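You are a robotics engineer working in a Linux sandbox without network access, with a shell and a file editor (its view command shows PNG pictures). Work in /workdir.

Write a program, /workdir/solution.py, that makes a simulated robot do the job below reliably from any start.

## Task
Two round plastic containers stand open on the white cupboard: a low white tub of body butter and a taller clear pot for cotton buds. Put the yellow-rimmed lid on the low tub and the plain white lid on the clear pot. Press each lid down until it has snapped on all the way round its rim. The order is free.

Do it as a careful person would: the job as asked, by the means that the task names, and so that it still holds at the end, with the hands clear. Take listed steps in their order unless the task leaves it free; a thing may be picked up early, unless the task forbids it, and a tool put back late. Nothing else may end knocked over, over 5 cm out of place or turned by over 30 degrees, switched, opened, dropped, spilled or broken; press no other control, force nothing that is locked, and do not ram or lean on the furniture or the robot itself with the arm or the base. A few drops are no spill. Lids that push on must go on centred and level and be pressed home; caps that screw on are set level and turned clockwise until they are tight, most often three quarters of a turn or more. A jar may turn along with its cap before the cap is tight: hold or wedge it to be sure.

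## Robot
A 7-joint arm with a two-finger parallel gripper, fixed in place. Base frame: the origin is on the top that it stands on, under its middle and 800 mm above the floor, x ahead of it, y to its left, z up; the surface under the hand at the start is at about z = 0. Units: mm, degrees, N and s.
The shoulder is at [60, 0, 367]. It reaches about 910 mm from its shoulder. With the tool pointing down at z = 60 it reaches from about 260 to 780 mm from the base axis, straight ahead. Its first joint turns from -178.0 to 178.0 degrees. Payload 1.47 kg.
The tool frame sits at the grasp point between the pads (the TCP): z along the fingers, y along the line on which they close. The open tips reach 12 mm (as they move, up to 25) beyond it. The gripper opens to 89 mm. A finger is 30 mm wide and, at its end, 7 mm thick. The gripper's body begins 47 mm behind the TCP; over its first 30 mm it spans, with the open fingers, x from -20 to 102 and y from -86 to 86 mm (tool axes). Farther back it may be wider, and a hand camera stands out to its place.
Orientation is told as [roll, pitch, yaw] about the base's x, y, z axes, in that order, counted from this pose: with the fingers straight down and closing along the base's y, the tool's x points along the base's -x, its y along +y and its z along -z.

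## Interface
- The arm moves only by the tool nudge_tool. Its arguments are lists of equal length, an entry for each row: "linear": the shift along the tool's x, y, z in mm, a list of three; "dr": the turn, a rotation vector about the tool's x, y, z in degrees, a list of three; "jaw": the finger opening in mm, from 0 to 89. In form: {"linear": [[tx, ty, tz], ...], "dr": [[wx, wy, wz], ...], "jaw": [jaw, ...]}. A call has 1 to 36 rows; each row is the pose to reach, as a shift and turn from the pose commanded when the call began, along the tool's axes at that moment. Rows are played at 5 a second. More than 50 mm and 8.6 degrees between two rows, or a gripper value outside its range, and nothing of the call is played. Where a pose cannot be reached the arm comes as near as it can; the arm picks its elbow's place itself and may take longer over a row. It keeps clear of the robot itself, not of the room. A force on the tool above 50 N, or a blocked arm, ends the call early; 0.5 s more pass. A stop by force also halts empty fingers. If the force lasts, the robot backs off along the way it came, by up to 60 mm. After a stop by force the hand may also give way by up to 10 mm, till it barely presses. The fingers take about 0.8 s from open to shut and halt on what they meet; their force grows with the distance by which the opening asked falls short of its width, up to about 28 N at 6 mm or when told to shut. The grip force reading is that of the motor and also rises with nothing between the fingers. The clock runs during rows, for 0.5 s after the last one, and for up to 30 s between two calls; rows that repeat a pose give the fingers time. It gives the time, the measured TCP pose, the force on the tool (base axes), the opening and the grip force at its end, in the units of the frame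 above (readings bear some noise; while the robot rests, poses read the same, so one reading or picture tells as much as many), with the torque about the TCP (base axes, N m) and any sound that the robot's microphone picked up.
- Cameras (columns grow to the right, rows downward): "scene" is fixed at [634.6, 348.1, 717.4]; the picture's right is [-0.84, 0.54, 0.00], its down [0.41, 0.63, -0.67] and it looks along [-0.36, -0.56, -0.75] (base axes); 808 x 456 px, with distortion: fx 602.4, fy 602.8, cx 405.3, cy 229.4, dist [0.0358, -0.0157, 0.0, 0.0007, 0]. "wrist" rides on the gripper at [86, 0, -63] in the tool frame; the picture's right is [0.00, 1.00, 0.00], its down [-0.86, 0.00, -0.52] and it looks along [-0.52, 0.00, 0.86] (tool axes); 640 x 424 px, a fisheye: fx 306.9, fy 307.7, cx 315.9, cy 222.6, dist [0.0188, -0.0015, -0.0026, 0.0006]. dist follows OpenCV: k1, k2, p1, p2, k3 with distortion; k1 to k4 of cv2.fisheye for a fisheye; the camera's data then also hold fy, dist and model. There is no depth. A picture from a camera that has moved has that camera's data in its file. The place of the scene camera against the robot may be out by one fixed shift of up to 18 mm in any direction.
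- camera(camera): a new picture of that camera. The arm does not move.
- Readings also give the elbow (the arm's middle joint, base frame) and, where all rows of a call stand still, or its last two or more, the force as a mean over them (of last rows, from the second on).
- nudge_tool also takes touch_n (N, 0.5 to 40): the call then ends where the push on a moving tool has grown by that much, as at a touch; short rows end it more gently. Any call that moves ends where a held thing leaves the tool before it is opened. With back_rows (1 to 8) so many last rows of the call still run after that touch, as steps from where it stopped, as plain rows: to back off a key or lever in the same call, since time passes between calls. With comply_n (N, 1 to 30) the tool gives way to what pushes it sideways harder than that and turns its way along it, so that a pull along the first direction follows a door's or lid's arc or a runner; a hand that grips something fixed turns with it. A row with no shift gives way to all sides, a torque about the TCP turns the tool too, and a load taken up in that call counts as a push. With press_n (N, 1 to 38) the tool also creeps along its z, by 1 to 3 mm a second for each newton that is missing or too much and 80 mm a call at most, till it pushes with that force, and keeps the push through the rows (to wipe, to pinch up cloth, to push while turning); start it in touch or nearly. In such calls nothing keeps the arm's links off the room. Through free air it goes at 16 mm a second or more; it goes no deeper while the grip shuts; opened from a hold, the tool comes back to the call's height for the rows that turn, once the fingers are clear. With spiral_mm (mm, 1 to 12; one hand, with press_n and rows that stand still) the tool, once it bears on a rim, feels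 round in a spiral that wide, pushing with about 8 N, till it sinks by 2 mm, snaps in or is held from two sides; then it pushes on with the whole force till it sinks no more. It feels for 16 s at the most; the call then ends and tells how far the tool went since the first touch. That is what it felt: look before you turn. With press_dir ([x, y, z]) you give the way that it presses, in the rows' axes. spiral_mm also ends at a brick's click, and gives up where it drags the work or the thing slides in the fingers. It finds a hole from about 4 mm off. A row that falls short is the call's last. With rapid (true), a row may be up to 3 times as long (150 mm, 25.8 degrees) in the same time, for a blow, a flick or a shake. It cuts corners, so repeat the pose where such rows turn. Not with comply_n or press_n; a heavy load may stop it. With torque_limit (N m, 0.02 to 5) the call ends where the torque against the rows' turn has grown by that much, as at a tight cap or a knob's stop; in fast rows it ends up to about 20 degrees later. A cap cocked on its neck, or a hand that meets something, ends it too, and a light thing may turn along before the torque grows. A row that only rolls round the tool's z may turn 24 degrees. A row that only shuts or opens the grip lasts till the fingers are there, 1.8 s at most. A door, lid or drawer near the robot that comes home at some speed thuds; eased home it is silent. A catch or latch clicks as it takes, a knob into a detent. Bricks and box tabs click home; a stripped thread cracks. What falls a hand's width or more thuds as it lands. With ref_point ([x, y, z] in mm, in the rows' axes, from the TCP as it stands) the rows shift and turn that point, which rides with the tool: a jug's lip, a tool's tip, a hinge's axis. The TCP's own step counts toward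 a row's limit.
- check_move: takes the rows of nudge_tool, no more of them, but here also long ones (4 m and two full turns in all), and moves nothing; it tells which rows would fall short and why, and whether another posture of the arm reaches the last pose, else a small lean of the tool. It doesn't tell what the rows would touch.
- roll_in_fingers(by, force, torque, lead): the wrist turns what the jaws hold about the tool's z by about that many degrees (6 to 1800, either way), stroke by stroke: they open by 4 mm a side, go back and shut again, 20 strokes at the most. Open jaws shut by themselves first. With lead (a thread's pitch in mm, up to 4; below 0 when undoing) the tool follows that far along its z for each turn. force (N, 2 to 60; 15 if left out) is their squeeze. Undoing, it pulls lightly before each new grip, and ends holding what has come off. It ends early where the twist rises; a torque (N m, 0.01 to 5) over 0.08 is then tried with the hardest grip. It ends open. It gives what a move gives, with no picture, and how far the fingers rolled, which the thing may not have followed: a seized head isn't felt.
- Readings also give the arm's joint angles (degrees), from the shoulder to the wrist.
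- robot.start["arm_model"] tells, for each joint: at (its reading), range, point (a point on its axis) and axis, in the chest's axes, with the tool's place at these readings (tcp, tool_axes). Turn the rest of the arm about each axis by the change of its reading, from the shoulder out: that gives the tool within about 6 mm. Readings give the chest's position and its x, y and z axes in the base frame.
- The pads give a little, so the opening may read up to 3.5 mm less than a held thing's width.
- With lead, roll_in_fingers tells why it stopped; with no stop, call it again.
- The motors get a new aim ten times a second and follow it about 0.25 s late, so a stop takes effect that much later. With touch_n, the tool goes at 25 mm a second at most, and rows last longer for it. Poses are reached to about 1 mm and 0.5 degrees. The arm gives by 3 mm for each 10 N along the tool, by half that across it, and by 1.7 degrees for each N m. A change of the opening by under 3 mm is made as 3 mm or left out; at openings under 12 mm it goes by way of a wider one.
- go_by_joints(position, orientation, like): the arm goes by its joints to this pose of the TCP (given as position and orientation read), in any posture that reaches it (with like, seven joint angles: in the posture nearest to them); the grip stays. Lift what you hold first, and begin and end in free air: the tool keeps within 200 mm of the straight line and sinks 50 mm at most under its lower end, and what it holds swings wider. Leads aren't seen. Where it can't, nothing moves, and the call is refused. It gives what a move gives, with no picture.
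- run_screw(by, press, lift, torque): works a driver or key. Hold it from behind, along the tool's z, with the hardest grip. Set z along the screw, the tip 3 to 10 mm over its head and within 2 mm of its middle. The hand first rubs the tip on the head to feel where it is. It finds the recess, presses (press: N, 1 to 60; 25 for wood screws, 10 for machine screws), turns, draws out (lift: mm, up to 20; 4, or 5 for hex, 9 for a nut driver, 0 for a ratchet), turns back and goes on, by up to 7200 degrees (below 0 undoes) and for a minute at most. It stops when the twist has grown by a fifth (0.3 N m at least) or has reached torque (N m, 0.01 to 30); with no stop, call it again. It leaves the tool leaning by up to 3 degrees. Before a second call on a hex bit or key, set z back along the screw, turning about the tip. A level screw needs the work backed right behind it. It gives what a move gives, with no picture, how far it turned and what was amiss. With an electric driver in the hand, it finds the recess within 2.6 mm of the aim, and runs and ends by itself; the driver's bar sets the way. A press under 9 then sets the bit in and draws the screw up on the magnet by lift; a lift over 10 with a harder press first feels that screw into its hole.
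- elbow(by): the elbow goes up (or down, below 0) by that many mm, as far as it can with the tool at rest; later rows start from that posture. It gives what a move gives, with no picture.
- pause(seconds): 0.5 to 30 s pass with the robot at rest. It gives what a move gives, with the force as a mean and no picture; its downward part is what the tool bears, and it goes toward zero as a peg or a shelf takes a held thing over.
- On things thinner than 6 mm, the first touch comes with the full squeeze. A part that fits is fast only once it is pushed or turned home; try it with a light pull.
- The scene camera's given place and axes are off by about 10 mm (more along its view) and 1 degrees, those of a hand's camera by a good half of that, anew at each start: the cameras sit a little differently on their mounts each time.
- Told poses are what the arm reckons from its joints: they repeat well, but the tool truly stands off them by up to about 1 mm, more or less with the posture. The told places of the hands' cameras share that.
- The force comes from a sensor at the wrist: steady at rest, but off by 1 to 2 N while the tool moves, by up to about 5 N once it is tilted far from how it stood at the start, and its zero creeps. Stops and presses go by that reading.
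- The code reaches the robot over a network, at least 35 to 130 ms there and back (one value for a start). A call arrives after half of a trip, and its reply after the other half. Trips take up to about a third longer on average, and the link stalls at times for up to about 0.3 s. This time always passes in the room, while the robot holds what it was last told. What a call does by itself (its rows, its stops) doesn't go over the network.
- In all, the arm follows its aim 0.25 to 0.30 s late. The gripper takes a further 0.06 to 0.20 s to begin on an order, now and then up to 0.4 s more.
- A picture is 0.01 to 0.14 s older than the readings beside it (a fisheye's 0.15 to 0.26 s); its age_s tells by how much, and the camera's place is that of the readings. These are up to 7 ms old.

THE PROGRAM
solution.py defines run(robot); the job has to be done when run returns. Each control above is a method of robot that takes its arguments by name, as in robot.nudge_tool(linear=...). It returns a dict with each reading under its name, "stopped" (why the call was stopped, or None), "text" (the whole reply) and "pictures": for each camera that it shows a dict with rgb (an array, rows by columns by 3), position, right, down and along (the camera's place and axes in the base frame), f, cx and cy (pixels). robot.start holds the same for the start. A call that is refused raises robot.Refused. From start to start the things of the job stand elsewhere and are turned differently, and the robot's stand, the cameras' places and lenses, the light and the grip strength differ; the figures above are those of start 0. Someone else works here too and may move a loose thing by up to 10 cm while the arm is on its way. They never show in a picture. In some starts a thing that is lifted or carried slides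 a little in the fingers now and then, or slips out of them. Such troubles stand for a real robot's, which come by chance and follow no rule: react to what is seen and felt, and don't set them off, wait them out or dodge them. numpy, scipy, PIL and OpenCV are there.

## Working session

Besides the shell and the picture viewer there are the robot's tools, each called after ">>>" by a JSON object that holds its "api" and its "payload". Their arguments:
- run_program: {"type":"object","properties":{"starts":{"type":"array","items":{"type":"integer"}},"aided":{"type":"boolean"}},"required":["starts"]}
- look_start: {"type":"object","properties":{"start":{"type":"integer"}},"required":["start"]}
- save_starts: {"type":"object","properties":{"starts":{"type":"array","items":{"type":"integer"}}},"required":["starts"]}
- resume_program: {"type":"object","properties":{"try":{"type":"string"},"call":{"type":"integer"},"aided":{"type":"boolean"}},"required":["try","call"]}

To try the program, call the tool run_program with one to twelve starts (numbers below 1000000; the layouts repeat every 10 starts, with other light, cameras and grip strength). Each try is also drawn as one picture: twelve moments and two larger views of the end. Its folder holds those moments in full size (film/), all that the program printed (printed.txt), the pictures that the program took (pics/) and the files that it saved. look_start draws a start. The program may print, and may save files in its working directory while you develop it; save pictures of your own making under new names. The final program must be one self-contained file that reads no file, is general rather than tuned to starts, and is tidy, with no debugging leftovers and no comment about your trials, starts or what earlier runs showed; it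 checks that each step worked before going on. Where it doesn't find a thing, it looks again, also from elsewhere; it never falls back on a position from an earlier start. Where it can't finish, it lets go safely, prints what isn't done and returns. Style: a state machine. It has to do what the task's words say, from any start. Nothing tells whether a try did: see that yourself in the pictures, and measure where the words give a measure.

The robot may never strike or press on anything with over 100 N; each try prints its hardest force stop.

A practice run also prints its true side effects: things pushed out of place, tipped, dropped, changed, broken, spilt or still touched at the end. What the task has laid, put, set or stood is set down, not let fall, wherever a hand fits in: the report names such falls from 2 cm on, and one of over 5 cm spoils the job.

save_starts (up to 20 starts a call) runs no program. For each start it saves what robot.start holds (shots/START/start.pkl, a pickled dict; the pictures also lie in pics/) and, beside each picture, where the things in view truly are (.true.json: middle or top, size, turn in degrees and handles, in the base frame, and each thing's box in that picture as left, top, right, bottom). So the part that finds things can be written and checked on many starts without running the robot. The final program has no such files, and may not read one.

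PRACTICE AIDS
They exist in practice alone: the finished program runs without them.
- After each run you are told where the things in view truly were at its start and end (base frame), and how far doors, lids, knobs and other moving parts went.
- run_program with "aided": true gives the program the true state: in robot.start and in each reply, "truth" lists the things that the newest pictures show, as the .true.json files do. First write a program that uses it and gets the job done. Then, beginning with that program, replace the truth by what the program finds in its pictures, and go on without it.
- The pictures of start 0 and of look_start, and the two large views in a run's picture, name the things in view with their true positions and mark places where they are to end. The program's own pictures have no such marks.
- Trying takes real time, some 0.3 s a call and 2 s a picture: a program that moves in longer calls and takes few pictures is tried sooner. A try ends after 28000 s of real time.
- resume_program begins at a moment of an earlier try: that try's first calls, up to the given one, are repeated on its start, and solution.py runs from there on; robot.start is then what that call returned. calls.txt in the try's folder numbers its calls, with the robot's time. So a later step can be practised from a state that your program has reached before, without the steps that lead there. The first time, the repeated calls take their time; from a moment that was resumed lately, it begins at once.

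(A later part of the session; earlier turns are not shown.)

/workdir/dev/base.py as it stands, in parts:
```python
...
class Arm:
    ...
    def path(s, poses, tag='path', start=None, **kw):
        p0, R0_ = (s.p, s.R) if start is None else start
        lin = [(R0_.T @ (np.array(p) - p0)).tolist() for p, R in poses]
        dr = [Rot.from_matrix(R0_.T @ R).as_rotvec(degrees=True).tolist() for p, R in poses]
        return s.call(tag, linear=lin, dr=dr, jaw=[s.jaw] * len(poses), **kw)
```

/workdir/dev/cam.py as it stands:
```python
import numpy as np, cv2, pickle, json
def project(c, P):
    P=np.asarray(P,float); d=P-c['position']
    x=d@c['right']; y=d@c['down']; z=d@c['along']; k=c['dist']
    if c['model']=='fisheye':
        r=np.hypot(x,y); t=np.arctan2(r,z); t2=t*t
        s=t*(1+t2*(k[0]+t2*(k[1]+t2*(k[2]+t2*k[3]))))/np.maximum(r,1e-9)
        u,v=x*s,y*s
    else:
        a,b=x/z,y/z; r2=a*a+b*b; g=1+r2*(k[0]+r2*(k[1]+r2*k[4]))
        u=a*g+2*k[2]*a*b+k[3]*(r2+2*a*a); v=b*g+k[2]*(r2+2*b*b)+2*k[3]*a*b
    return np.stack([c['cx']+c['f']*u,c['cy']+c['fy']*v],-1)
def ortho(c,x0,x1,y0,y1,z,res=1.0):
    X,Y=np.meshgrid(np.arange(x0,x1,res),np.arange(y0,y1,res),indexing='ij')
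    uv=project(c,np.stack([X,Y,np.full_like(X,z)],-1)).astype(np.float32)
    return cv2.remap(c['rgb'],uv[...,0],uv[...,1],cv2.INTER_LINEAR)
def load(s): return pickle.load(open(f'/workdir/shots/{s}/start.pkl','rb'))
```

View /tmp/a.png

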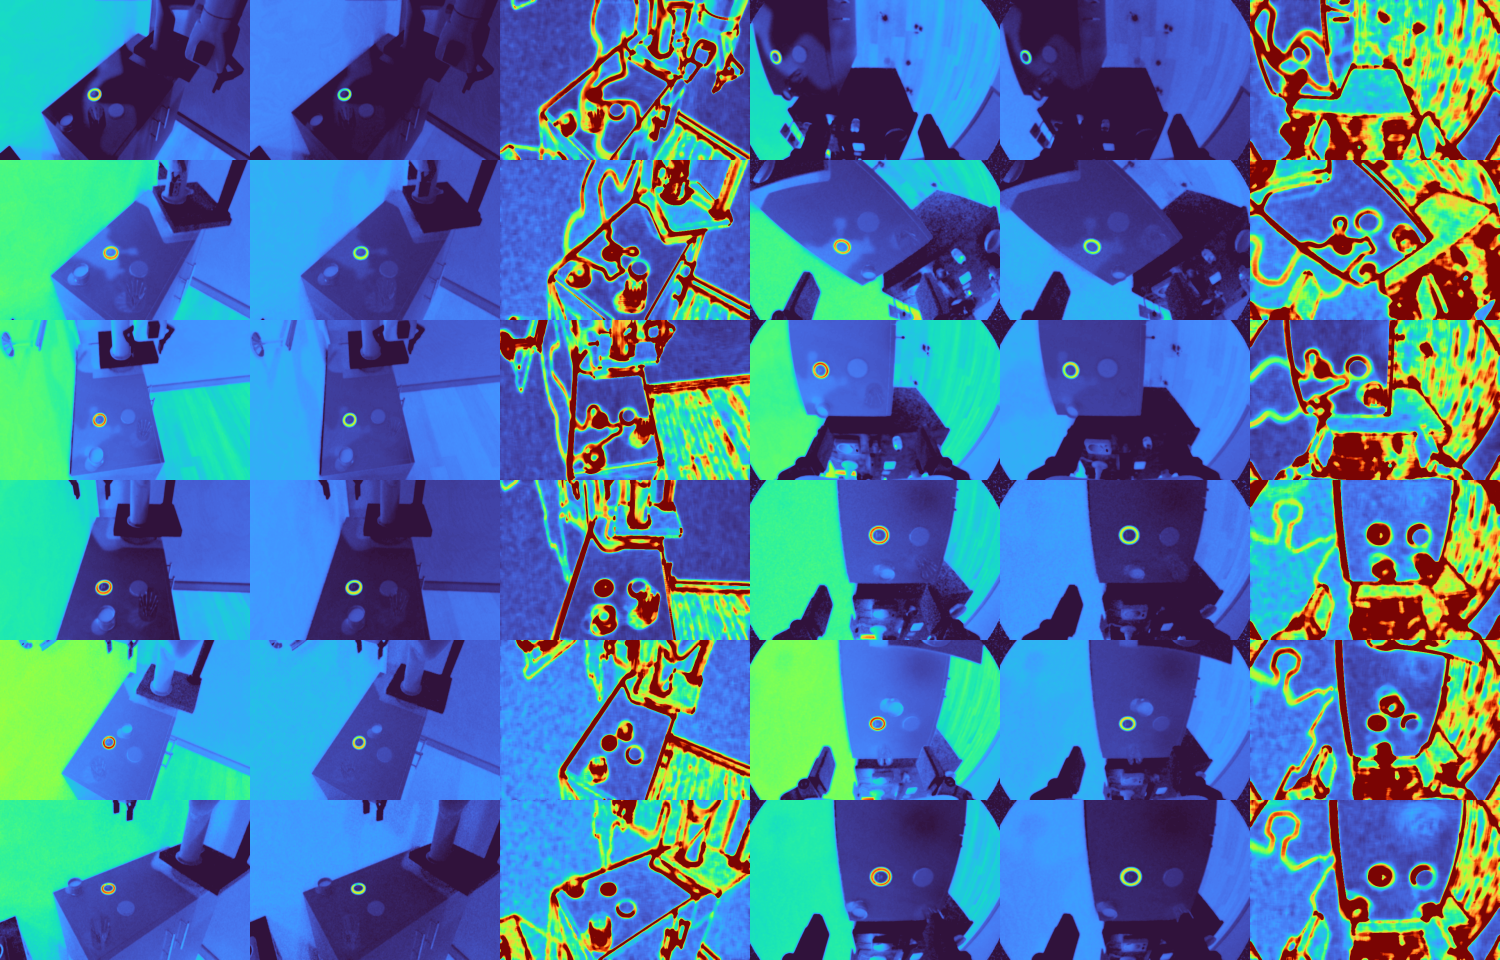

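```bash
cd /workdir; cat > dev/p1.py <<'E'
import math

import cv2
import numpy as np
from scipy.optimize import least_squares
from scipy.signal import fftconvolve
from scipy.spatial.transform import Rotation

UP = np.array([0.0, 0.0, 1.0])


def heading(degrees):
    """The level unit vector at this angle from the base's x."""
    a = np.radians(degrees)
    return np.stack([np.cos(a), np.sin(a), np.zeros_like(a)], -1)


def wrap(degrees):
    return (degrees + 180.0) % 360.0 - 180.0


class Shot:
    """A picture with its camera. Colours are logarithms, so light and shade only add to them."""

    def __init__(self, picture, mount_error=None):
        self.lens = picture
        self.told_origin = np.array(picture['position'], float)
        self.told_axes = np.column_stack([picture['right'], picture['down'], picture['along']])
        self.mount_error = np.zeros(6) if mount_error is None else mount_error
        rgb = cv2.GaussianBlur(picture['rgb'].astype(np.float32), (0, 0), 0.8)
        red, green, blue = cv2.split(np.log(rgb + 8.0))
        self.light = (red + green + blue) / 3
        self.warmth = red - blue
        self.yellowness = green - blue
        self.clear = cv2.erode((rgb.max(2) > 14).astype(np.float32), np.ones((5, 5), np.uint8))

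    @property
    def origin(self):
        return self.told_origin + self.told_axes @ self.mount_error[:3]

    def project(self, points):
        axes = self.told_axes @ Rotation.from_rotvec(self.mount_error[3:], degrees=True).as_matrix()
        x, y, z = np.moveaxis((points - self.origin) @ axes, -1, 0)
        k = list(self.lens.get('dist', [])) + [0.0] * 5
        if self.lens.get('model') == 'fisheye':
            r = np.maximum(np.hypot(x, y), 1e-9)
            a = np.arctan2(r, z)
            gain = a * (1 + k[0] * a**2 + k[1] * a**4 + k[2] * a**6 + k[3] * a**8) / r
            u, v = x * gain, y * gain
        else:
            x, y = x / np.maximum(z, 1.0), y / np.maximum(z, 1.0)
            r2 = np.minimum(x * x + y * y, 1.5)
            gain = 1 + k[0] * r2 + k[1] * r2**2 + k[4] * r2**3
            u = x * gain + 2 * k[2] * x * y + k[3] * (r2 + 2 * x * x)
            v = y * gain + 2 * k[3] * x * y + k[2] * (r2 + 2 * y * y)
        f = self.lens['f']
        return np.stack([self.lens['cx'] + f * u, self.lens['cy'] + self.lens.get('fy', f) * v], -1)


def sample(image, pixels):
    """The image's values at a two-dimensional array of pixels; 0 outside it."""
    return cv2.remap(image, np.clip(pixels, -9, 9999).astype(np.float32), None, cv2.INTER_LINEAR)


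def plane(centre, half, step, z):
    """A square grid of points at height z."""
    run = np.arange(-half, half + step / 2, step)
    x, y = np.meshgrid(centre[0] + run, centre[1] + run, indexing='ij')
    return np.stack([x, y, np.full_like(x, z)], -1)


def ring_mean(values, seen, step, inner, outer):
    """For each grid cell: the mean of the seen values in a ring round it, and the share seen."""
    run = np.arange(-(outer // step), outer // step + 1) * step
    radius = np.hypot(*np.meshgrid(run, run))
    ring = ((radius >= inner) & (radius <= outer)).astype(np.float32)
    ring /= ring.sum()
    share = cv2.filter2D(seen, -1, ring, borderType=cv2.BORDER_CONSTANT)
    total = cv2.filter2D(values * seen, -1, ring, borderType=cv2.BORDER_CONSTANT)
    return total / np.maximum(share, 0.05), share


def spot_yellow_ring(shots):
    """Roughly where the yellow lid lies within the arm's reach, or None."""
    step = 4.0
    grid = plane((0, 0), 800, step, 10.0)
    found = []
    for shot in shots:
        pixels = shot.project(grid)
        values, seen = sample(shot.yellowness, pixels), sample(shot.clear, pixels)
        ring, share = ring_mean(values, seen, step, 24, 35)
        inside, around = ring_mean(values, seen, step, 0, 18)[0], ring_mean(values, seen, step, 42, 54)[0]
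        score = (ring - np.maximum(inside, around)) * (share > 0.6)
        found.append((score.max(), grid.reshape(-1, 3)[score.argmax()]))
    score, place = max(found, key=lambda entry: entry[0])
    return (place, score, [round(float(f[0]), 2) for f in found])


def find_wall(shots, near):
    """The wall behind the cupboard, or None: the straight edge where white gives way to brown."""
    step = 4.0
    away = np.arange(-60.0, 560.0, step)
    along = np.arange(-220.0, 221.0, 20.0)

    def contrast(angle):
        points = near - near[2] * UP - away[:, None, None] * heading(angle) + along[:, None] * heading(angle + 90)
        total = np.zeros(len(away))
        for shot in shots:
            pixels = shot.project(points)
            warmth, seen = sample(shot.warmth, pixels), sample(shot.clear, pixels) > 0.99
            for gap in (1, 3, 8, 14):
                both = np.roll(seen, -gap, 0) & np.roll(seen, gap, 0)
                rise = np.clip(np.roll(warmth, -gap, 0) - np.roll(warmth, gap, 0), -0.3, 0.7)
                total += (rise * both).mean(1) / 4
        total[:15] = total[-15:] = 0
        return total.max() / len(shots), angle, away[total.argmax()]

    allc = [contrast(angle) for angle in np.arange(0.0, 360.0, 3.0)]
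    rough = max(allc)[1]
    other = max(c for c in allc if abs(wrap(c[1] - rough)) > 40)
    score, angle, distance = max(contrast(angle) for angle in rough + np.arange(-3.0, 3.1, 0.5))
    return score, angle, distance, other
E
cat > /tmp/t.py <<'E'
import sys,time,json; sys.path.insert(0,'dev')
from p1 import *
from cam import load
for s in range(40):
    d=load(s); t=time.time()
    sh=[Shot(p) for p in d['pictures'].values()]
    pl,sc,al=spot_yellow_ring(sh)
    tr=[t_ for t_ in json.load(open(f'shots/{s}/pics/000_scene.true.json'))['things'] if t_['name']=='lid']
    w=find_wall(sh,pl)
    print(s,d['position'],'err',np.round(pl[:2]-tr[0]['centre'][:2]) if tr else None,al,'wall %.2f ang %.1f d %.0f'%w[:3],'other %.2f %d'%w[3][:2],'off %.0f'%(pl@heading(w[1])-w[2]),'%.1fs'%(time.time()-t))
E
python /tmp/t.py
```

```text
0 [382.0, -16.1, 377.6] err [ 8. -2.] [0.63, 0.66] wall 0.24 ang 90.0 d 160 other 0.09 132 off -312 0.2s
1 [429.9, 304.5, 371.6] err None [0.54, 0.44] wall 0.27 ang 90.0 d 136 other 0.11 162 off -296 0.2s
2 [545.5, -62.3, 277.9] err [-4.  6.] [0.71, 0.67] wall 0.27 ang 90.5 d 132 other 0.09 132 off -279 0.2s
3 [279.1, -157.5, 285.1] err [ 14. -10.] [0.69, 0.6] wall 0.27 ang 93.0 d 124 other 0.11 285 off -308 0.2s
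4 [457.9, -68.8, 315.3] err [-6.  2.] [0.7, 0.68] wall 0.28 ang 90.0 d 140 other 0.11 270 off -288 0.2s
5 [250.3, 326.8, 343.8] err [  0. -16.] [0.52, 0.51] wall 0.29 ang 135.0 d 140 other 0.11 186 off -301 0.2s
6 [462.2, -23.0, 268.5] err [ 2. 16.] [0.69, 0.69] wall 0.25 ang 91.0 d 140 other 0.11 270 off -232 0.2s
7 [442.9, -135.6, 282.0] err [-2. -2.] [0.61, 0.71] wall 0.28 ang 91.0 d 140 other 0.16 270 off -300 0.2s
8 [387.6, 58.4, 374.0] err [4. 6.] [0.58, 0.61] wall 0.27 ang 89.5 d 160 other 0.14 270 off -300 0.2s
9 [356.4, -165.0, 348.4] err [-8.  6.] [0.7, 0.63] wall 0.34 ang 90.0 d 136 other 0.21 270 off -280 0.2s
10 [477.5, 239.4, 278.4] err None [0.56, 0.63] wall 0.19 ang 91.5 d 124 other 0.11 270 off -290 0.2s
11 [417.5, 199.7, 314.3] err None [0.53, 0.52] wall 0.32 ang 90.0 d 132 other 0.13 270 off -296 0.2s
12 [433.3, 291.6, 317.1] err None [0.47, 0.51] wall 0.24 ang 90.0 d 144 other 0.11 270 off -288 0.2s
13 [273.2, -167.7, 374.0] err [-34.  -6.] [0.69, 0.63] wall 0.35 ang 89.5 d 136 other 0.21 270 off -288 0.2s
14 [351.2, -173.5, 286.2] err [-18.  10.] [0.78, 0.67] wall 0.38 ang 91.5 d 136 other 0.15 270 off -287 0.2s
15 [80.2, 469.0, 350.0] err None [0.43, 0.06] wall 0.21 ang 134.0 d 136 other 0.09 93 off -286 0.2s
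16 [664.4, 27.6, 278.0] err [18. 12.] [0.73, 0.04] wall 0.21 ang 88.5 d 136 other 0.18 129 off -212 0.2s
17 [351.1, -173.2, 304.7] err [2. 2.] [0.66, 0.68] wall 0.22 ang 89.5 d 144 other 0.13 270 off -288 0.2s
18 [408.6, 217.1, 359.2] err None [0.59, 0.53] wall 0.31 ang 90.0 d 140 other 0.10 270 off -296 0.2s
19 [264.2, -181.5, 320.3] err [36. 10.] [0.7, 0.68] wall 0.31 ang 92.0 d 148 other 0.24 270 off -303 0.2s
20 [452.4, -97.5, 274.4] err [-4. 18.] [0.6, 0.6] wall 0.24 ang 89.5 d 148 other 0.10 270 off -277 0.2s
21 [487.7, 217.2, 275.9] err None [0.59, 0.63] wall 0.20 ang 91.5 d 148 other 0.11 270 off -296 0.2s
22 [391.0, -13.2, 361.8] err [-4. -6.] [0.71, 0.78] wall 0.34 ang 90.0 d 136 other 0.11 270 off -292 0.2s
23 [462.3, 24.9, 336.0] err [-2.  2.] [0.72, 0.74] wall 0.27 ang 90.5 d 148 other 0.16 270 off -300 0.2s
24 [662.7, -54.6, 277.3] err [18.  6.] [0.69, 0.04] wall 0.23 ang 91.0 d 140 other 0.10 132 off -292 0.2s
25 [230.3, 458.4, 326.5] err [24. 40.] [0.53, 0.52] wall 0.24 ang 134.0 d 136 other 0.11 318 off -266 0.2s
26 [664.5, 28.1, 277.8] err [ 10. -24.] [0.69, 0.04] wall 0.21 ang 91.0 d 140 other 0.09 132 off -272 0.2s
27 [372.6, 161.1, 320.8] err [ 10. -14.] [0.52, 0.46] wall 0.28 ang 90.0 d 136 other 0.13 270 off -300 0.2s
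28 [339.7, -164.6, 348.3] err [  8. -26.] [0.73, 0.69] wall 0.30 ang 89.5 d 140 other 0.11 270 off -312 0.2s
29 [361.7, 148.1, 345.9] err None [0.56, 0.51] wall 0.30 ang 90.0 d 132 other 0.13 270 off -284 0.2s
30 [462.6, 20.6, 301.1] err [24. 14.] [0.66, 0.65] wall 0.26 ang 89.5 d 144 other 0.09 132 off -276 0.2s
31 [445.8, 193.3, 350.7] err None [0.46, 0.5] wall 0.32 ang 90.5 d 136 other 0.12 150 off -292 0.2s
32 [460.6, -46.4, 301.8] err [32. 10.] [0.57, 0.56] wall 0.23 ang 89.5 d 140 other 0.12 267 off -276 0.2s
33 [405.9, 242.8, 359.6] err None [0.51, 0.51] wall 0.21 ang 90.5 d 108 other 0.13 270 off -280 0.2s
34 [662.8, -54.0, 278.3] err [-22.  34.] [0.7, 0.04] wall 0.20 ang 90.5 d 128 other 0.11 180 off -248 0.2s
35 [531.7, 378.7, 277.7] err [-8.  0.] [0.73, 0.77] wall 0.31 ang 135.0 d 144 other 0.10 177 off -288 0.2s
36 [457.6, -71.7, 293.3] err [-26.   0.] [0.71, 0.7] wall 0.28 ang 91.5 d 144 other 0.11 270 off -255 0.2s
37 [544.7, -68.0, 278.6] err [10. -2.] [0.68, 0.69] wall 0.21 ang 88.5 d 168 other 0.09 132 off -308 0.2s
38 [660.9, -73.3, 278.8] err [ -4. -14.] [0.65, 0.03] wall 0.22 ang 90.0 d 136 other 0.14 180 off -300 0.2s
39 [280.7, -154.2, 337.2] err [-8. -6.] [0.7, 0.68] wall 0.36 ang 90.0 d 132 other 0.18 270 off -288 0.2s
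```

```bash
cd /workdir; python - <<'E'
import re
s=open('dev/p1.py').read()
s=s.replace("""    def contrast(angle):
        points""","""    looks = []
    for shot in shots:
        slope = np.hypot(*np.gradient(cv2.GaussianBlur(shot.light, (0, 0), 1.0)))
        grain = cv2.medianBlur(np.minimum(slope * 1e4, 150).astype(np.uint8), 15)
        looks.append(shot.warmth - grain.astype(np.float32) * KG)

    def contrast(angle):
        points""")
s=s.replace("for shot in shots:\n            pixels = shot.project(points)\n            warmth, seen = sample(shot.warmth, pixels)","for shot, look in zip(shots, looks):\n            pixels = shot.project(points)\n            warmth, seen = sample(look, pixels)")
s=s.replace("for gap in (1, 3, 8, 14):","for gap in GAPS:").replace("total += (rise * both).mean(1) / 4","total += (rise * both).mean(1) / len(GAPS)")
s=s.replace("UP = np","KG=0.002;GAPS=(1,3,8,14)\nUP = np")
open('dev/p1.py','w').write(s)
E
cat > /tmp/t.py <<'E'
import sys,time,json; sys.path.insert(0,'dev')
import p1
from p1 import *
from cam import load
D=[]
for s in range(40):
    d=load(s); sh=[Shot(p) for p in d['pictures'].values()]; D.append((sh,spot_yellow_ring(sh)[0]))
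for kg,gaps in ((0,(1,3,8,14)),(0.002,(1,3,8,14)),(0.004,(1,3,8,14)),(0.002,(1,2,4,8)),(0.003,(1,2,4,8)),(0.003,(1,2,3,5,12))):
    p1.KG=kg;p1.GAPS=gaps; r=[]
    for s,(sh,pl) in enumerate(D):
        w=find_wall(sh,pl); r.append((round(w[3][0]/w[0],2),s,w[3][1],round(float(w[0]),2),wrap(w[1]-(135 if s%10==5 else 90))))
    r.sort(reverse=True); print(kg,gaps,[(float(a[0]),a[1],int(a[2])) for a in r[:5]],'min',min(a[3] for a in r),'ang',max(abs(a[4]) for a in r))
E
python /tmp/t.py
cat > /tmp/fk.py <<'E'
import sys; sys.path.insert(0,'dev')
from cam import *
from scipy.spatial.transform import Rotation as Rot
from scipy.optimize import least_squares
def fk(m,q):
    P=np.array(m['point'],float); A=np.array(m['axis'],float); T=np.array([m['tcp']],float); X=np.array(m['tool_axes'],float)
    for i in range(7):
        R=Rot.from_rotvec(A[i]/np.linalg.norm(A[i])*(q[i]-m['at'][i]),degrees=True).as_matrix(); o=P[i].copy()
        P[i+1:]=(P[i+1:]-o)@R.T+o; A[i+1:]=A[i+1:]@R.T; T=(T-o)@R.T+o; X=X@R.T
    return P+[0,0,367],T[0]+[0,0,367],X
for s in range(40):
    d=load(s); m=d['arm_model']; q0=np.array(d['joint angles'])
    ang=135 if s%10==5 else 90; n=np.array([np.cos(np.radians(ang)),np.sin(np.radians(ang)),0]); t=np.array([n[1],-n[0],0]); off=-250 if s%10==6 else -300
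    tgt=n*(off+340)+t*380+[0,0,300]; az=np.degrees(np.arctan2(tgt[1],tgt[0])); yaw=ang+180-30
    def res(x):
        P,T,X=fk(m,[az,x[0],0,x[1],0,x[2],0]); return np.r_[T-tgt,100*(X[2]-[0,0,-1])]
    x=least_squares(res,[0,125,55]).x; q1=np.array([az,x[0],0,x[1],0,x[2],(180+az-yaw+180)%360-180])
    out=[]
    for f in np.linspace(0,1,41):
        P,T,X=fk(m,q0+(q1-q0)*f)
        hand=[T+X[0]*102-X[2]*60,T+X[1]*86-X[2]*60,T-X[1]*86-X[2]*60]
        out.append([P[3]@n-off,P[4]@n-off,min(h@n-off for h in hand),T[2]])
    out=np.array(out); print(s,np.round(q0).astype(int),'start',out[0].round(),'min',out.min(0).round())
print(q1)
E
python /tmp/fk.py
```

```text
0 (1, 3, 8, 14) [(0.84, 16, 129), (0.76, 19, 270), (0.63, 9, 270), (0.61, 13, 270), (0.6, 38, 180)] min 0.19 ang 3.0
0.002 (1, 3, 8, 14) [(0.65, 16, 78), (0.62, 7, 270), (0.6, 9, 270), (0.58, 23, 270), (0.57, 15, 69)] min 0.19 ang 28.0
0.004 (1, 3, 8, 14) [(0.7, 16, 129), (0.66, 15, 312), (0.65, 12, 177), (0.62, 17, 132), (0.62, 4, 48)] min 0.23 ang 3.0
0.002 (1, 2, 4, 8) [(0.95, 7, 270), (0.79, 6, 270), (0.78, 10, 270), (0.76, 38, 180), (0.75, 23, 270)] min 0.15 ang 5.0
0.003 (1, 2, 4, 8) [(0.9, 7, 270), (0.8, 6, 270), (0.77, 38, 270), (0.73, 10, 270), (0.72, 12, 267)] min 0.17 ang 4.0
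0.003 (1, 2, 3, 5, 12) [(0.96, 7, 270), (0.86, 6, 270), (0.81, 38, 270), (0.75, 25, 315), (0.75, 10, 270)] min 0.18 ang 6.0
0 [-75 -56  49 134  38  91 138] start [527. 335. 198. 378.] min [291. 310. 191. 300.]
1 [  33    0    6  109    0   70 -140] start [334. 556. 519. 372.] min [289. 326. 291. 300.]
2 [ 27   8 -36 117   6  56 168] start [311. 253. 152. 279.] min [283. 253. 152. 279.]
3 [-50 -40  13 158  10  62 136] start [422. 196.  57. 285.] min [291. 196.  57. 285.]
4 [-98 -53  69 127  49  82 130] start [515. 289. 145. 315.] min [291. 289. 145. 300.]
5 [  51  -18    8  133    3   66 -122] start [260. 337. 293. 343.] min [251. 286. 251. 300.]
6 [  87   57 -106  132   55   79  134] start [484. 282. 141. 268.] min [228. 231. 130. 143.]
7 [-107  -51   74  130   50   76  121] start [493. 230.  79. 282.] min [291. 230.  79. 282.]
8 [  60  -38  -39  135  -24   78 -147] start [153. 317. 272. 374.] min [153. 317. 272. 300.]
9 [-60 -30  26 138  14  70 138] start [402. 185.  49. 348.] min [291. 185.  49. 300.]
10 [   9    6   21  119   -2   56 -148] start [331. 500. 453. 278.] min [291. 326. 291. 278.]
11 [  58  -12  -27  130   -6   60 -146] start [275. 457. 414. 314.] min [262. 326. 291. 300.]
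12 [  31    1    7  117    0   62 -142] start [336. 545. 506. 318.] min [290. 326. 291. 300.]
13 [-47 -42   7 144   5  78 137] start [421. 185.  46. 374.] min [291. 185.  46. 300.]
14 [-58 -26  26 146  13  58 138] start [383. 177.  41. 286.] min [291. 177.  41. 286.]
15 [ 82  -1   6 114   0  67 -93] start [291. 524. 514. 349.] min [249. 286. 251. 300.]
16 [ -22   32   32   86  -18   67 -167] start [204. 260. 192. 278.] min [204. 260. 192. 278.]
17 [-59 -27  26 144  13  61 138] start [391. 178.  41. 305.] min [291. 178.  41. 300.]
18 [  51  -13  -18  125   -4   68 -144] start [277. 473. 431. 360.] min [267. 326. 291. 300.]
19 [-49 -41   7 152   5  68 134] start [418. 174.  33. 321.] min [291. 174.  33. 300.]
20 [-103  -55   74  131   53   78  125] start [513. 265. 117. 274.] min [291. 265. 117. 274.]
21 [   7    5   21  120   -2   55 -151] start [327. 481. 431. 276.] min [291. 326. 291. 276.]
22 [  46  -38  -39  137  -23   76 -160] start [170. 261. 201. 362.] min [170. 261. 201. 300.]
23 [  56  -20  -48  129  -16   66 -163] start [223. 303. 239. 336.] min [223. 303. 239. 300.]
24 [ -1  29  -6  86   3  65 173] start [292. 254. 159. 277.] min [291. 254. 159. 277.]
25 [  64    4    6  112    0   64 -110] start [286. 430. 401. 327.] min [251. 286. 251. 300.]
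26 [ -22   32   32   86  -18   67 -167] start [204. 260. 192. 278.] min [204. 260. 192. 278.]
27 [  58  -26  -28  140  -13   64 -142] start [216. 414. 375. 321.] min [216. 326. 291. 300.]
28 [-57 -32  22 141  12  70 138] start [408. 187.  50. 348.] min [291. 187.  50. 300.]
29 [  63  -32  -32  139  -17   70 -138] start [182. 397. 362. 346.] min [182. 326. 291. 300.]
30 [  70  -24  -62  132  -24   62 -157] start [191. 291. 235. 301.] min [191. 291. 235. 300.]
31 [  51   -9  -23  122   -4   66 -150] start [289. 456. 408. 351.] min [270. 326. 291. 300.]
32 [-94 -51  70 129  48  78 135] start [513. 308. 167. 302.] min [291. 308. 167. 300.]
33 [  38  -10   -3  122   -1   68 -144] start [298. 499. 457. 360.] min [282. 326. 291. 300.]
34 [ -1  29  -5  86   3  65 173] start [292. 255. 160. 278.] min [291. 255. 160. 278.]
35 [  28   29   14   86   -8   65 -137] start [214. 193. 130. 278.] min [214. 193. 130. 278.]
36 [-99 -54  72 130  51  80 129] start [467. 238.  93. 294.] min [232. 238.  93. 294.]
37 [ 26   8 -36 117   6  56 168] start [310. 248. 146. 278.] min [283. 248. 146. 278.]
38 [ -1  29  -8  86   4  65 171] start [290. 239. 141. 279.] min [290. 239. 141. 279.]
39 [-49 -43  12 150   8  72 137] start [429. 197.  60. 337.] min [291. 197.  60. 300.]
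[  6.00900596 -27.55501215   0.         147.57394786   0.
  59.97478249 -53.99099404]
```

```bash
cd /workdir; cat > /tmp/t.py <<'E'
import sys,time,json; sys.path.insert(0,'dev')
from p1 import *
from cam import load
R={}
for s in range(40):
    d=load(s); ang=135 if s%10==5 else 90; n=heading(np.float64(ang)); t=heading(np.float64(ang-90)); off=-230 if s%10==6 else -280
    for cam,p in d['pictures'].items():
        sh=Shot(p); slope=np.hypot(*np.gradient(cv2.GaussianBlur(sh.light,(0,0),1.5))); grain=cv2.medianBlur(np.minimum(slope*1e4,250).astype(np.uint8),15).astype(np.float32)
        def reg(a,b):
            P=(off+np.arange(a,b,5.))[:,None,None]*n+np.arange(250,600,10.)[:,None]*t; px=sh.project(P); ok=sample(sh.clear,px)>.99
            if ok.mean()<.3: return np.full(3,np.nan)
            return np.array([np.median(sample(x,px)[ok]) for x in (sh.warmth,grain,sh.light)])
        top=reg(40,380); R.setdefault(cam,[]).append(np.r_[top,reg(-140,-50)-top,reg(480,560)-top])
np.set_printoptions(precision=2,suppress=True,linewidth=150)
for cam,v in R.items():
    v=np.array(v); print(cam,'top w,g,l | wall dw,dg,dl | floor dw,dg,dl'); print(np.nanpercentile(v,[0,10,50,90,100],axis=0))
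E
python /tmp/t.py
```

```text
scene top w,g,l | wall dw,dg,dl | floor dw,dg,dl
[[  0.01  12.29   4.83   0.38 -61.55  -0.76   0.05 -32.92  -0.45]
 [  0.08  13.84   5.04   0.4  -38.43  -0.69   0.07 -16.15  -0.35]
 [  0.13  20.35   5.14   0.42   2.88  -0.51   0.2   11.99  -0.21]
 [  0.21  54.37   5.27   0.45  14.57  -0.36   0.28  46.73  -0.08]
 [  0.23  82.94   5.4    0.47  73.49  -0.31   0.3   62.12  -0.02]]
wrist top w,g,l | wall dw,dg,dl | floor dw,dg,dl
[[  0.04  13.     4.87   0.37 -56.4   -0.79   0.05 -22.78  -0.34]
 [  0.07  17.39   4.93   0.39 -17.22  -0.74   0.19   3.92  -0.28]
 [  0.12  26.92   5.12   0.42   1.46  -0.55   0.27  55.93  -0.17]
 [  0.19  71.3    5.25   0.46  13.05  -0.4    0.32  66.99  -0.05]
 [  0.21  83.05   5.34   0.47  27.15  -0.26   0.33  73.19   0.07]]
```

```bash
cd /workdir; python - <<'E'
s=open('dev/p1.py').read()
i=s.index('def find_wall')
s=s[:i].replace("KG=0.002;GAPS=(1,3,8,14)\n","")+'''def find_wall(shots, near):
    """The wall behind the cupboard, or None: the long edge where white gives way to deep brown."""
    away = np.arange(-60.0, 560.0, 4.0)
    along = np.arange(-400.0, 401.0, 20.0)
    gaps = (2, 4, 8, 14)

    def contrast(angle):
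        points = near * [1, 1, 0] - away[:, None, None] * heading(angle) + along[:, None] * heading(angle + 90)
        total = np.zeros(len(away))
        for shot in shots:
            pixels = shot.project(points)
            warmth, seen = sample(shot.warmth, pixels), sample(shot.clear, pixels) > 0.99
            for gap in gaps:
                both = np.roll(seen, -gap, 0) & np.roll(seen, gap, 0)
                rise = np.roll(warmth, -gap, 0) - np.roll(warmth, gap, 0)
                total += (np.clip((rise - 0.28) / 0.12, 0, 1) * both).sum(1) * 20.0 / len(gaps)
        total[:max(gaps)] = total[-max(gaps):] = 0
        return total.max() / len(shots), angle, away[total.argmax()]

    allc = [contrast(angle) for angle in np.arange(0.0, 360.0, 3.0)]
    rough = max(allc)[1]
    other = max(c for c in allc if abs(wrap(c[1] - rough)) > 40)
    score, angle, distance = max(contrast(angle) for angle in rough + np.arange(-3.0, 3.1, 0.5))
    return score, angle, distance, other
'''
open('dev/p1.py','w').write(s)
E
cat > /tmp/t.py <<'E'
import sys,time,json; sys.path.insert(0,'dev')
from p1 import *
from cam import load
r=[]
for s in range(40):
    d=load(s); sh=[Shot(p) for p in d['pictures'].values()]; pl=spot_yellow_ring(sh)[0]
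    w=find_wall(sh,pl); r.append((round(float(w[3][0]/w[0]),2),s,int(w[3][1]),int(w[0]),float(wrap(w[1]-(135 if s%10==5 else 90))),int(pl@heading(w[1])-w[2]-(-230 if s%10==6 else -280))))
r.sort(reverse=True); print(r)
E
python /tmp/t.py
```

```text
[(0.71, 15, 54, 210, 0.5, -22), (0.66, 32, 156, 162, 0.0, -4), (0.57, 6, 177, 179, 3.0, -21), (0.52, 16, 150, 309, 0.0, 6), (0.48, 25, 45, 326, -0.5, 9), (0.41, 20, 180, 262, 1.5, -6), (0.38, 34, 174, 282, 0.5, 28), (0.37, 38, 357, 284, 0.0, -20), (0.36, 3, 51, 440, 1.5, -16), (0.35, 17, 270, 326, 3.5, -55), (0.34, 19, 270, 498, -0.5, 7), (0.33, 22, 177, 386, -0.5, -8), (0.33, 10, 132, 228, 0.5, -11), (0.33, 4, 135, 244, 3.5, -42), (0.33, 0, 138, 202, 5.5, -66), (0.32, 1, 132, 272, 2.0, -31), (0.31, 36, 177, 300, 3.0, -40), (0.31, 21, 132, 230, 0.0, -8), (0.28, 24, 132, 337, 1.0, -12), (0.28, 13, 270, 555, 0.5, -11), (0.28, 7, 273, 307, 2.0, -31), (0.27, 5, 204, 384, 0.0, -21), (0.26, 2, 180, 360, 1.0, -6), (0.25, 26, 141, 304, 6.0, -65), (0.24, 33, 159, 254, 0.5, 4), (0.24, 31, 135, 353, -0.5, -4), (0.24, 30, 138, 252, 0.5, -7), (0.24, 27, 159, 324, 2.0, -27), (0.24, 12, 132, 269, 0.0, -12), (0.24, 11, 132, 357, 0.5, -19), (0.23, 23, 267, 382, 0.0, -16), (0.22, 37, 138, 297, 0.5, -36), (0.21, 14, 273, 556, 1.0, -7), (0.21, 9, 270, 492, 1.0, -6), (0.21, 8, 138, 279, 0.0, -28), (0.2, 18, 135, 314, 0.0, -16), (0.19, 35, 228, 437, 3.0, -27), (0.19, 28, 273, 413, 2.0, -38), (0.18, 39, 270, 531, 0.5, -11), (0.18, 29, 132, 362, 1.0, -11)]
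```

```bash
cd /workdir; cat > dev/shim.py <<'E'


# ---- development shim: logs every call ----
import pickle as _pickle, sys as _sys, traceback as _tb
_run = run
class _Spy:
    def __init__(s, robot):
        s._r = robot; s.start = robot.start; s.Refused = robot.Refused; s.log = [('start', {}, robot.start, '')]; s.truth = {}; s._note(robot.start)
    def _note(s, r):
        for t in r.get('truth') or []:
            if isinstance(t, dict) and t.get('name') in ('lid', 'cotton bud pot cap', 'body butter jar', 'cotton bud pot'): s.truth[t['name']] = t
    def __getattr__(s, name):
        def call(**kw):
            f = _sys._getframe(1); who = []
            while f and len(who) < 4 and f.f_code.co_name != 'run':
                who.append(f.f_code.co_name); f = f.f_back
            try:
                r = getattr(s._r, name)(**kw)
            except s.Refused as e:
                print('   .', name, 'REFUSED', str(e)[:200]); raise
            s._note(r); s.log.append((name, kw, {k: v for k, v in r.items()}, '<'.join(who)))
            if name == 'camera':
                print(f'   . #{len(s.log)-1} camera', ' '.join(f"{t['name'][-3:]}{[int(v) for v in t['centre']]}/{t['tilt']}" for t in r.get('truth') or [] if isinstance(t, dict) and t.get('name') in s.truth))
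            elif 'position' in r:
                known = ('time','position','orientation','wrist_force','ft_torque','width','grasp_force','stopped','text','pictures','truth','joint angles','elbow','chest position','chest axes','mean force',"joints allow a turn about the tool's z of")
                extra = {k[:50]: str(v)[:40] for k, v in r.items() if k not in known and not k.startswith('stopped')}
                print(f"   . #{len(s.log)-1} {who[-1][:9]:9s} t{r['time']:.0f}", r['position'], r['orientation'], 'F', [round(v, 1) for v in r.get('mean force', r['wrist_force'])], 'w', r['width'], 'el', [int(v) for v in r['elbow']], ('STOP ' + r['stopped'][:70]) if r['stopped'] else '', extra or '')
            return r
        return call
def run(robot):
    spy = _Spy(robot)
    try:
        _run(spy)
    except Exception:
        _tb.print_exc(file=_sys.stdout)
    finally:
        _pickle.dump(spy.log, open('log.pkl', 'wb'))
E
cat > dev/c1.py <<'E'

TOOL_DOWN = np.diag([-1.0, 1.0, -1.0])


def tool_axes(facing, lean=0.0):
    """The tool pointing down, its camera on the side `facing`, its wrist leant to that side."""
    turn = Rotation.from_euler('z', facing - 180.0, degrees=True).as_matrix()
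    return turn @ TOOL_DOWN @ Rotation.from_euler('y', -lean, degrees=True).as_matrix()


class Hand:
    def __init__(self, robot):
        self.robot = robot
        self.jaw = 89.0
        self.note(robot.start)

    def note(self, reply):
        self.reply = reply
        self.position = np.array(reply['position'], float)
        self.axes = Rotation.from_euler('xyz', reply['orientation'], degrees=True).as_matrix() @ TOOL_DOWN

    def play(self, poses, **options):
        linear = [(self.axes.T @ (p - self.position)).tolist() for p, _ in poses]
        turns = [Rotation.from_matrix(self.axes.T @ a).as_rotvec(degrees=True).tolist() for _, a in poses]
        self.note(self.robot.nudge_tool(linear=linear, dr=turns, jaw=[self.jaw] * len(poses), **options))

    def move(self, position, axes=None, step=30.0, rest=2, **options):
        axes = self.axes if axes is None else axes
        turn = Rotation.from_matrix(self.axes.T @ axes).as_rotvec(degrees=True)
        shift = np.array(position) - self.position
        n = min(34, max(1, math.ceil(np.linalg.norm(shift) / step), math.ceil(np.linalg.norm(turn) / 8.0)))
        shares = [(i + 1) / n for i in range(n)] + [1.0] * rest
        self.play([(self.position + shift * s, self.axes @ Rotation.from_rotvec(turn * s, degrees=True).as_matrix()) for s in shares], **options)


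def run(robot):
    hand = Hand(robot)
    shots = [Shot(p) for p in robot.start['pictures'].values()]
    near = spot_yellow_ring(shots)[0]
    _, angle, d, _ = find_wall(shots, near)
    foot = near * [1, 1, 0] - d * heading(angle)
    shots = []
    for k, (along, out, turn) in enumerate(((-90, 340, 25), (100, 340, -35), (100, 230, 25), (-90, 230, -35))):
        n = heading(angle); t = heading(angle - 90); t = t * np.sign(t @ near)
        p = foot + out * n + along * t + 290 * UP
        A = tool_axes(angle + turn)
        if k == 0:
            az = math.degrees(math.atan2(p[1], p[0] - 60))
            hand.note(robot.go_by_joints(position=p.tolist(), orientation=Rotation.from_matrix(A @ TOOL_DOWN).as_euler('xyz', degrees=True).tolist(), like=[az, -10, 0, 135, 0, 55, wrap(az - angle - turn)]))
            print(hand.reply['joint angles'])
        hand.move(p, A)
        shots.append(Shot(robot.camera(camera='wrist')['pictures']['wrist']))
        w = find_wall(shots, near); angle = w[1]; foot = near * [1, 1, 0] - w[2] * heading(angle)
        print('wall', w, foot @ heading(angle), hand.reply['joint angles'])
    A = tool_axes(angle)
    for name, z in (('lid', 135), ('cotton bud pot cap', 135), ('body butter jar', 135), ('cotton bud pot', 135)):
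        for zz in (170, z):
            c = np.array(robot.truth[name]['centre'], float) * [1, 1, 0]
            c += heading(angle) * max(0, 100 - (c - foot) @ heading(angle))
            hand.move(c + zz * UP, A)
            robot.camera(camera='wrist')
        hand.move(c + 170 * UP, A, rest=0)
E
cat dev/p1.py dev/c1.py dev/shim.py > solution.py
```

```text
(no output)
```

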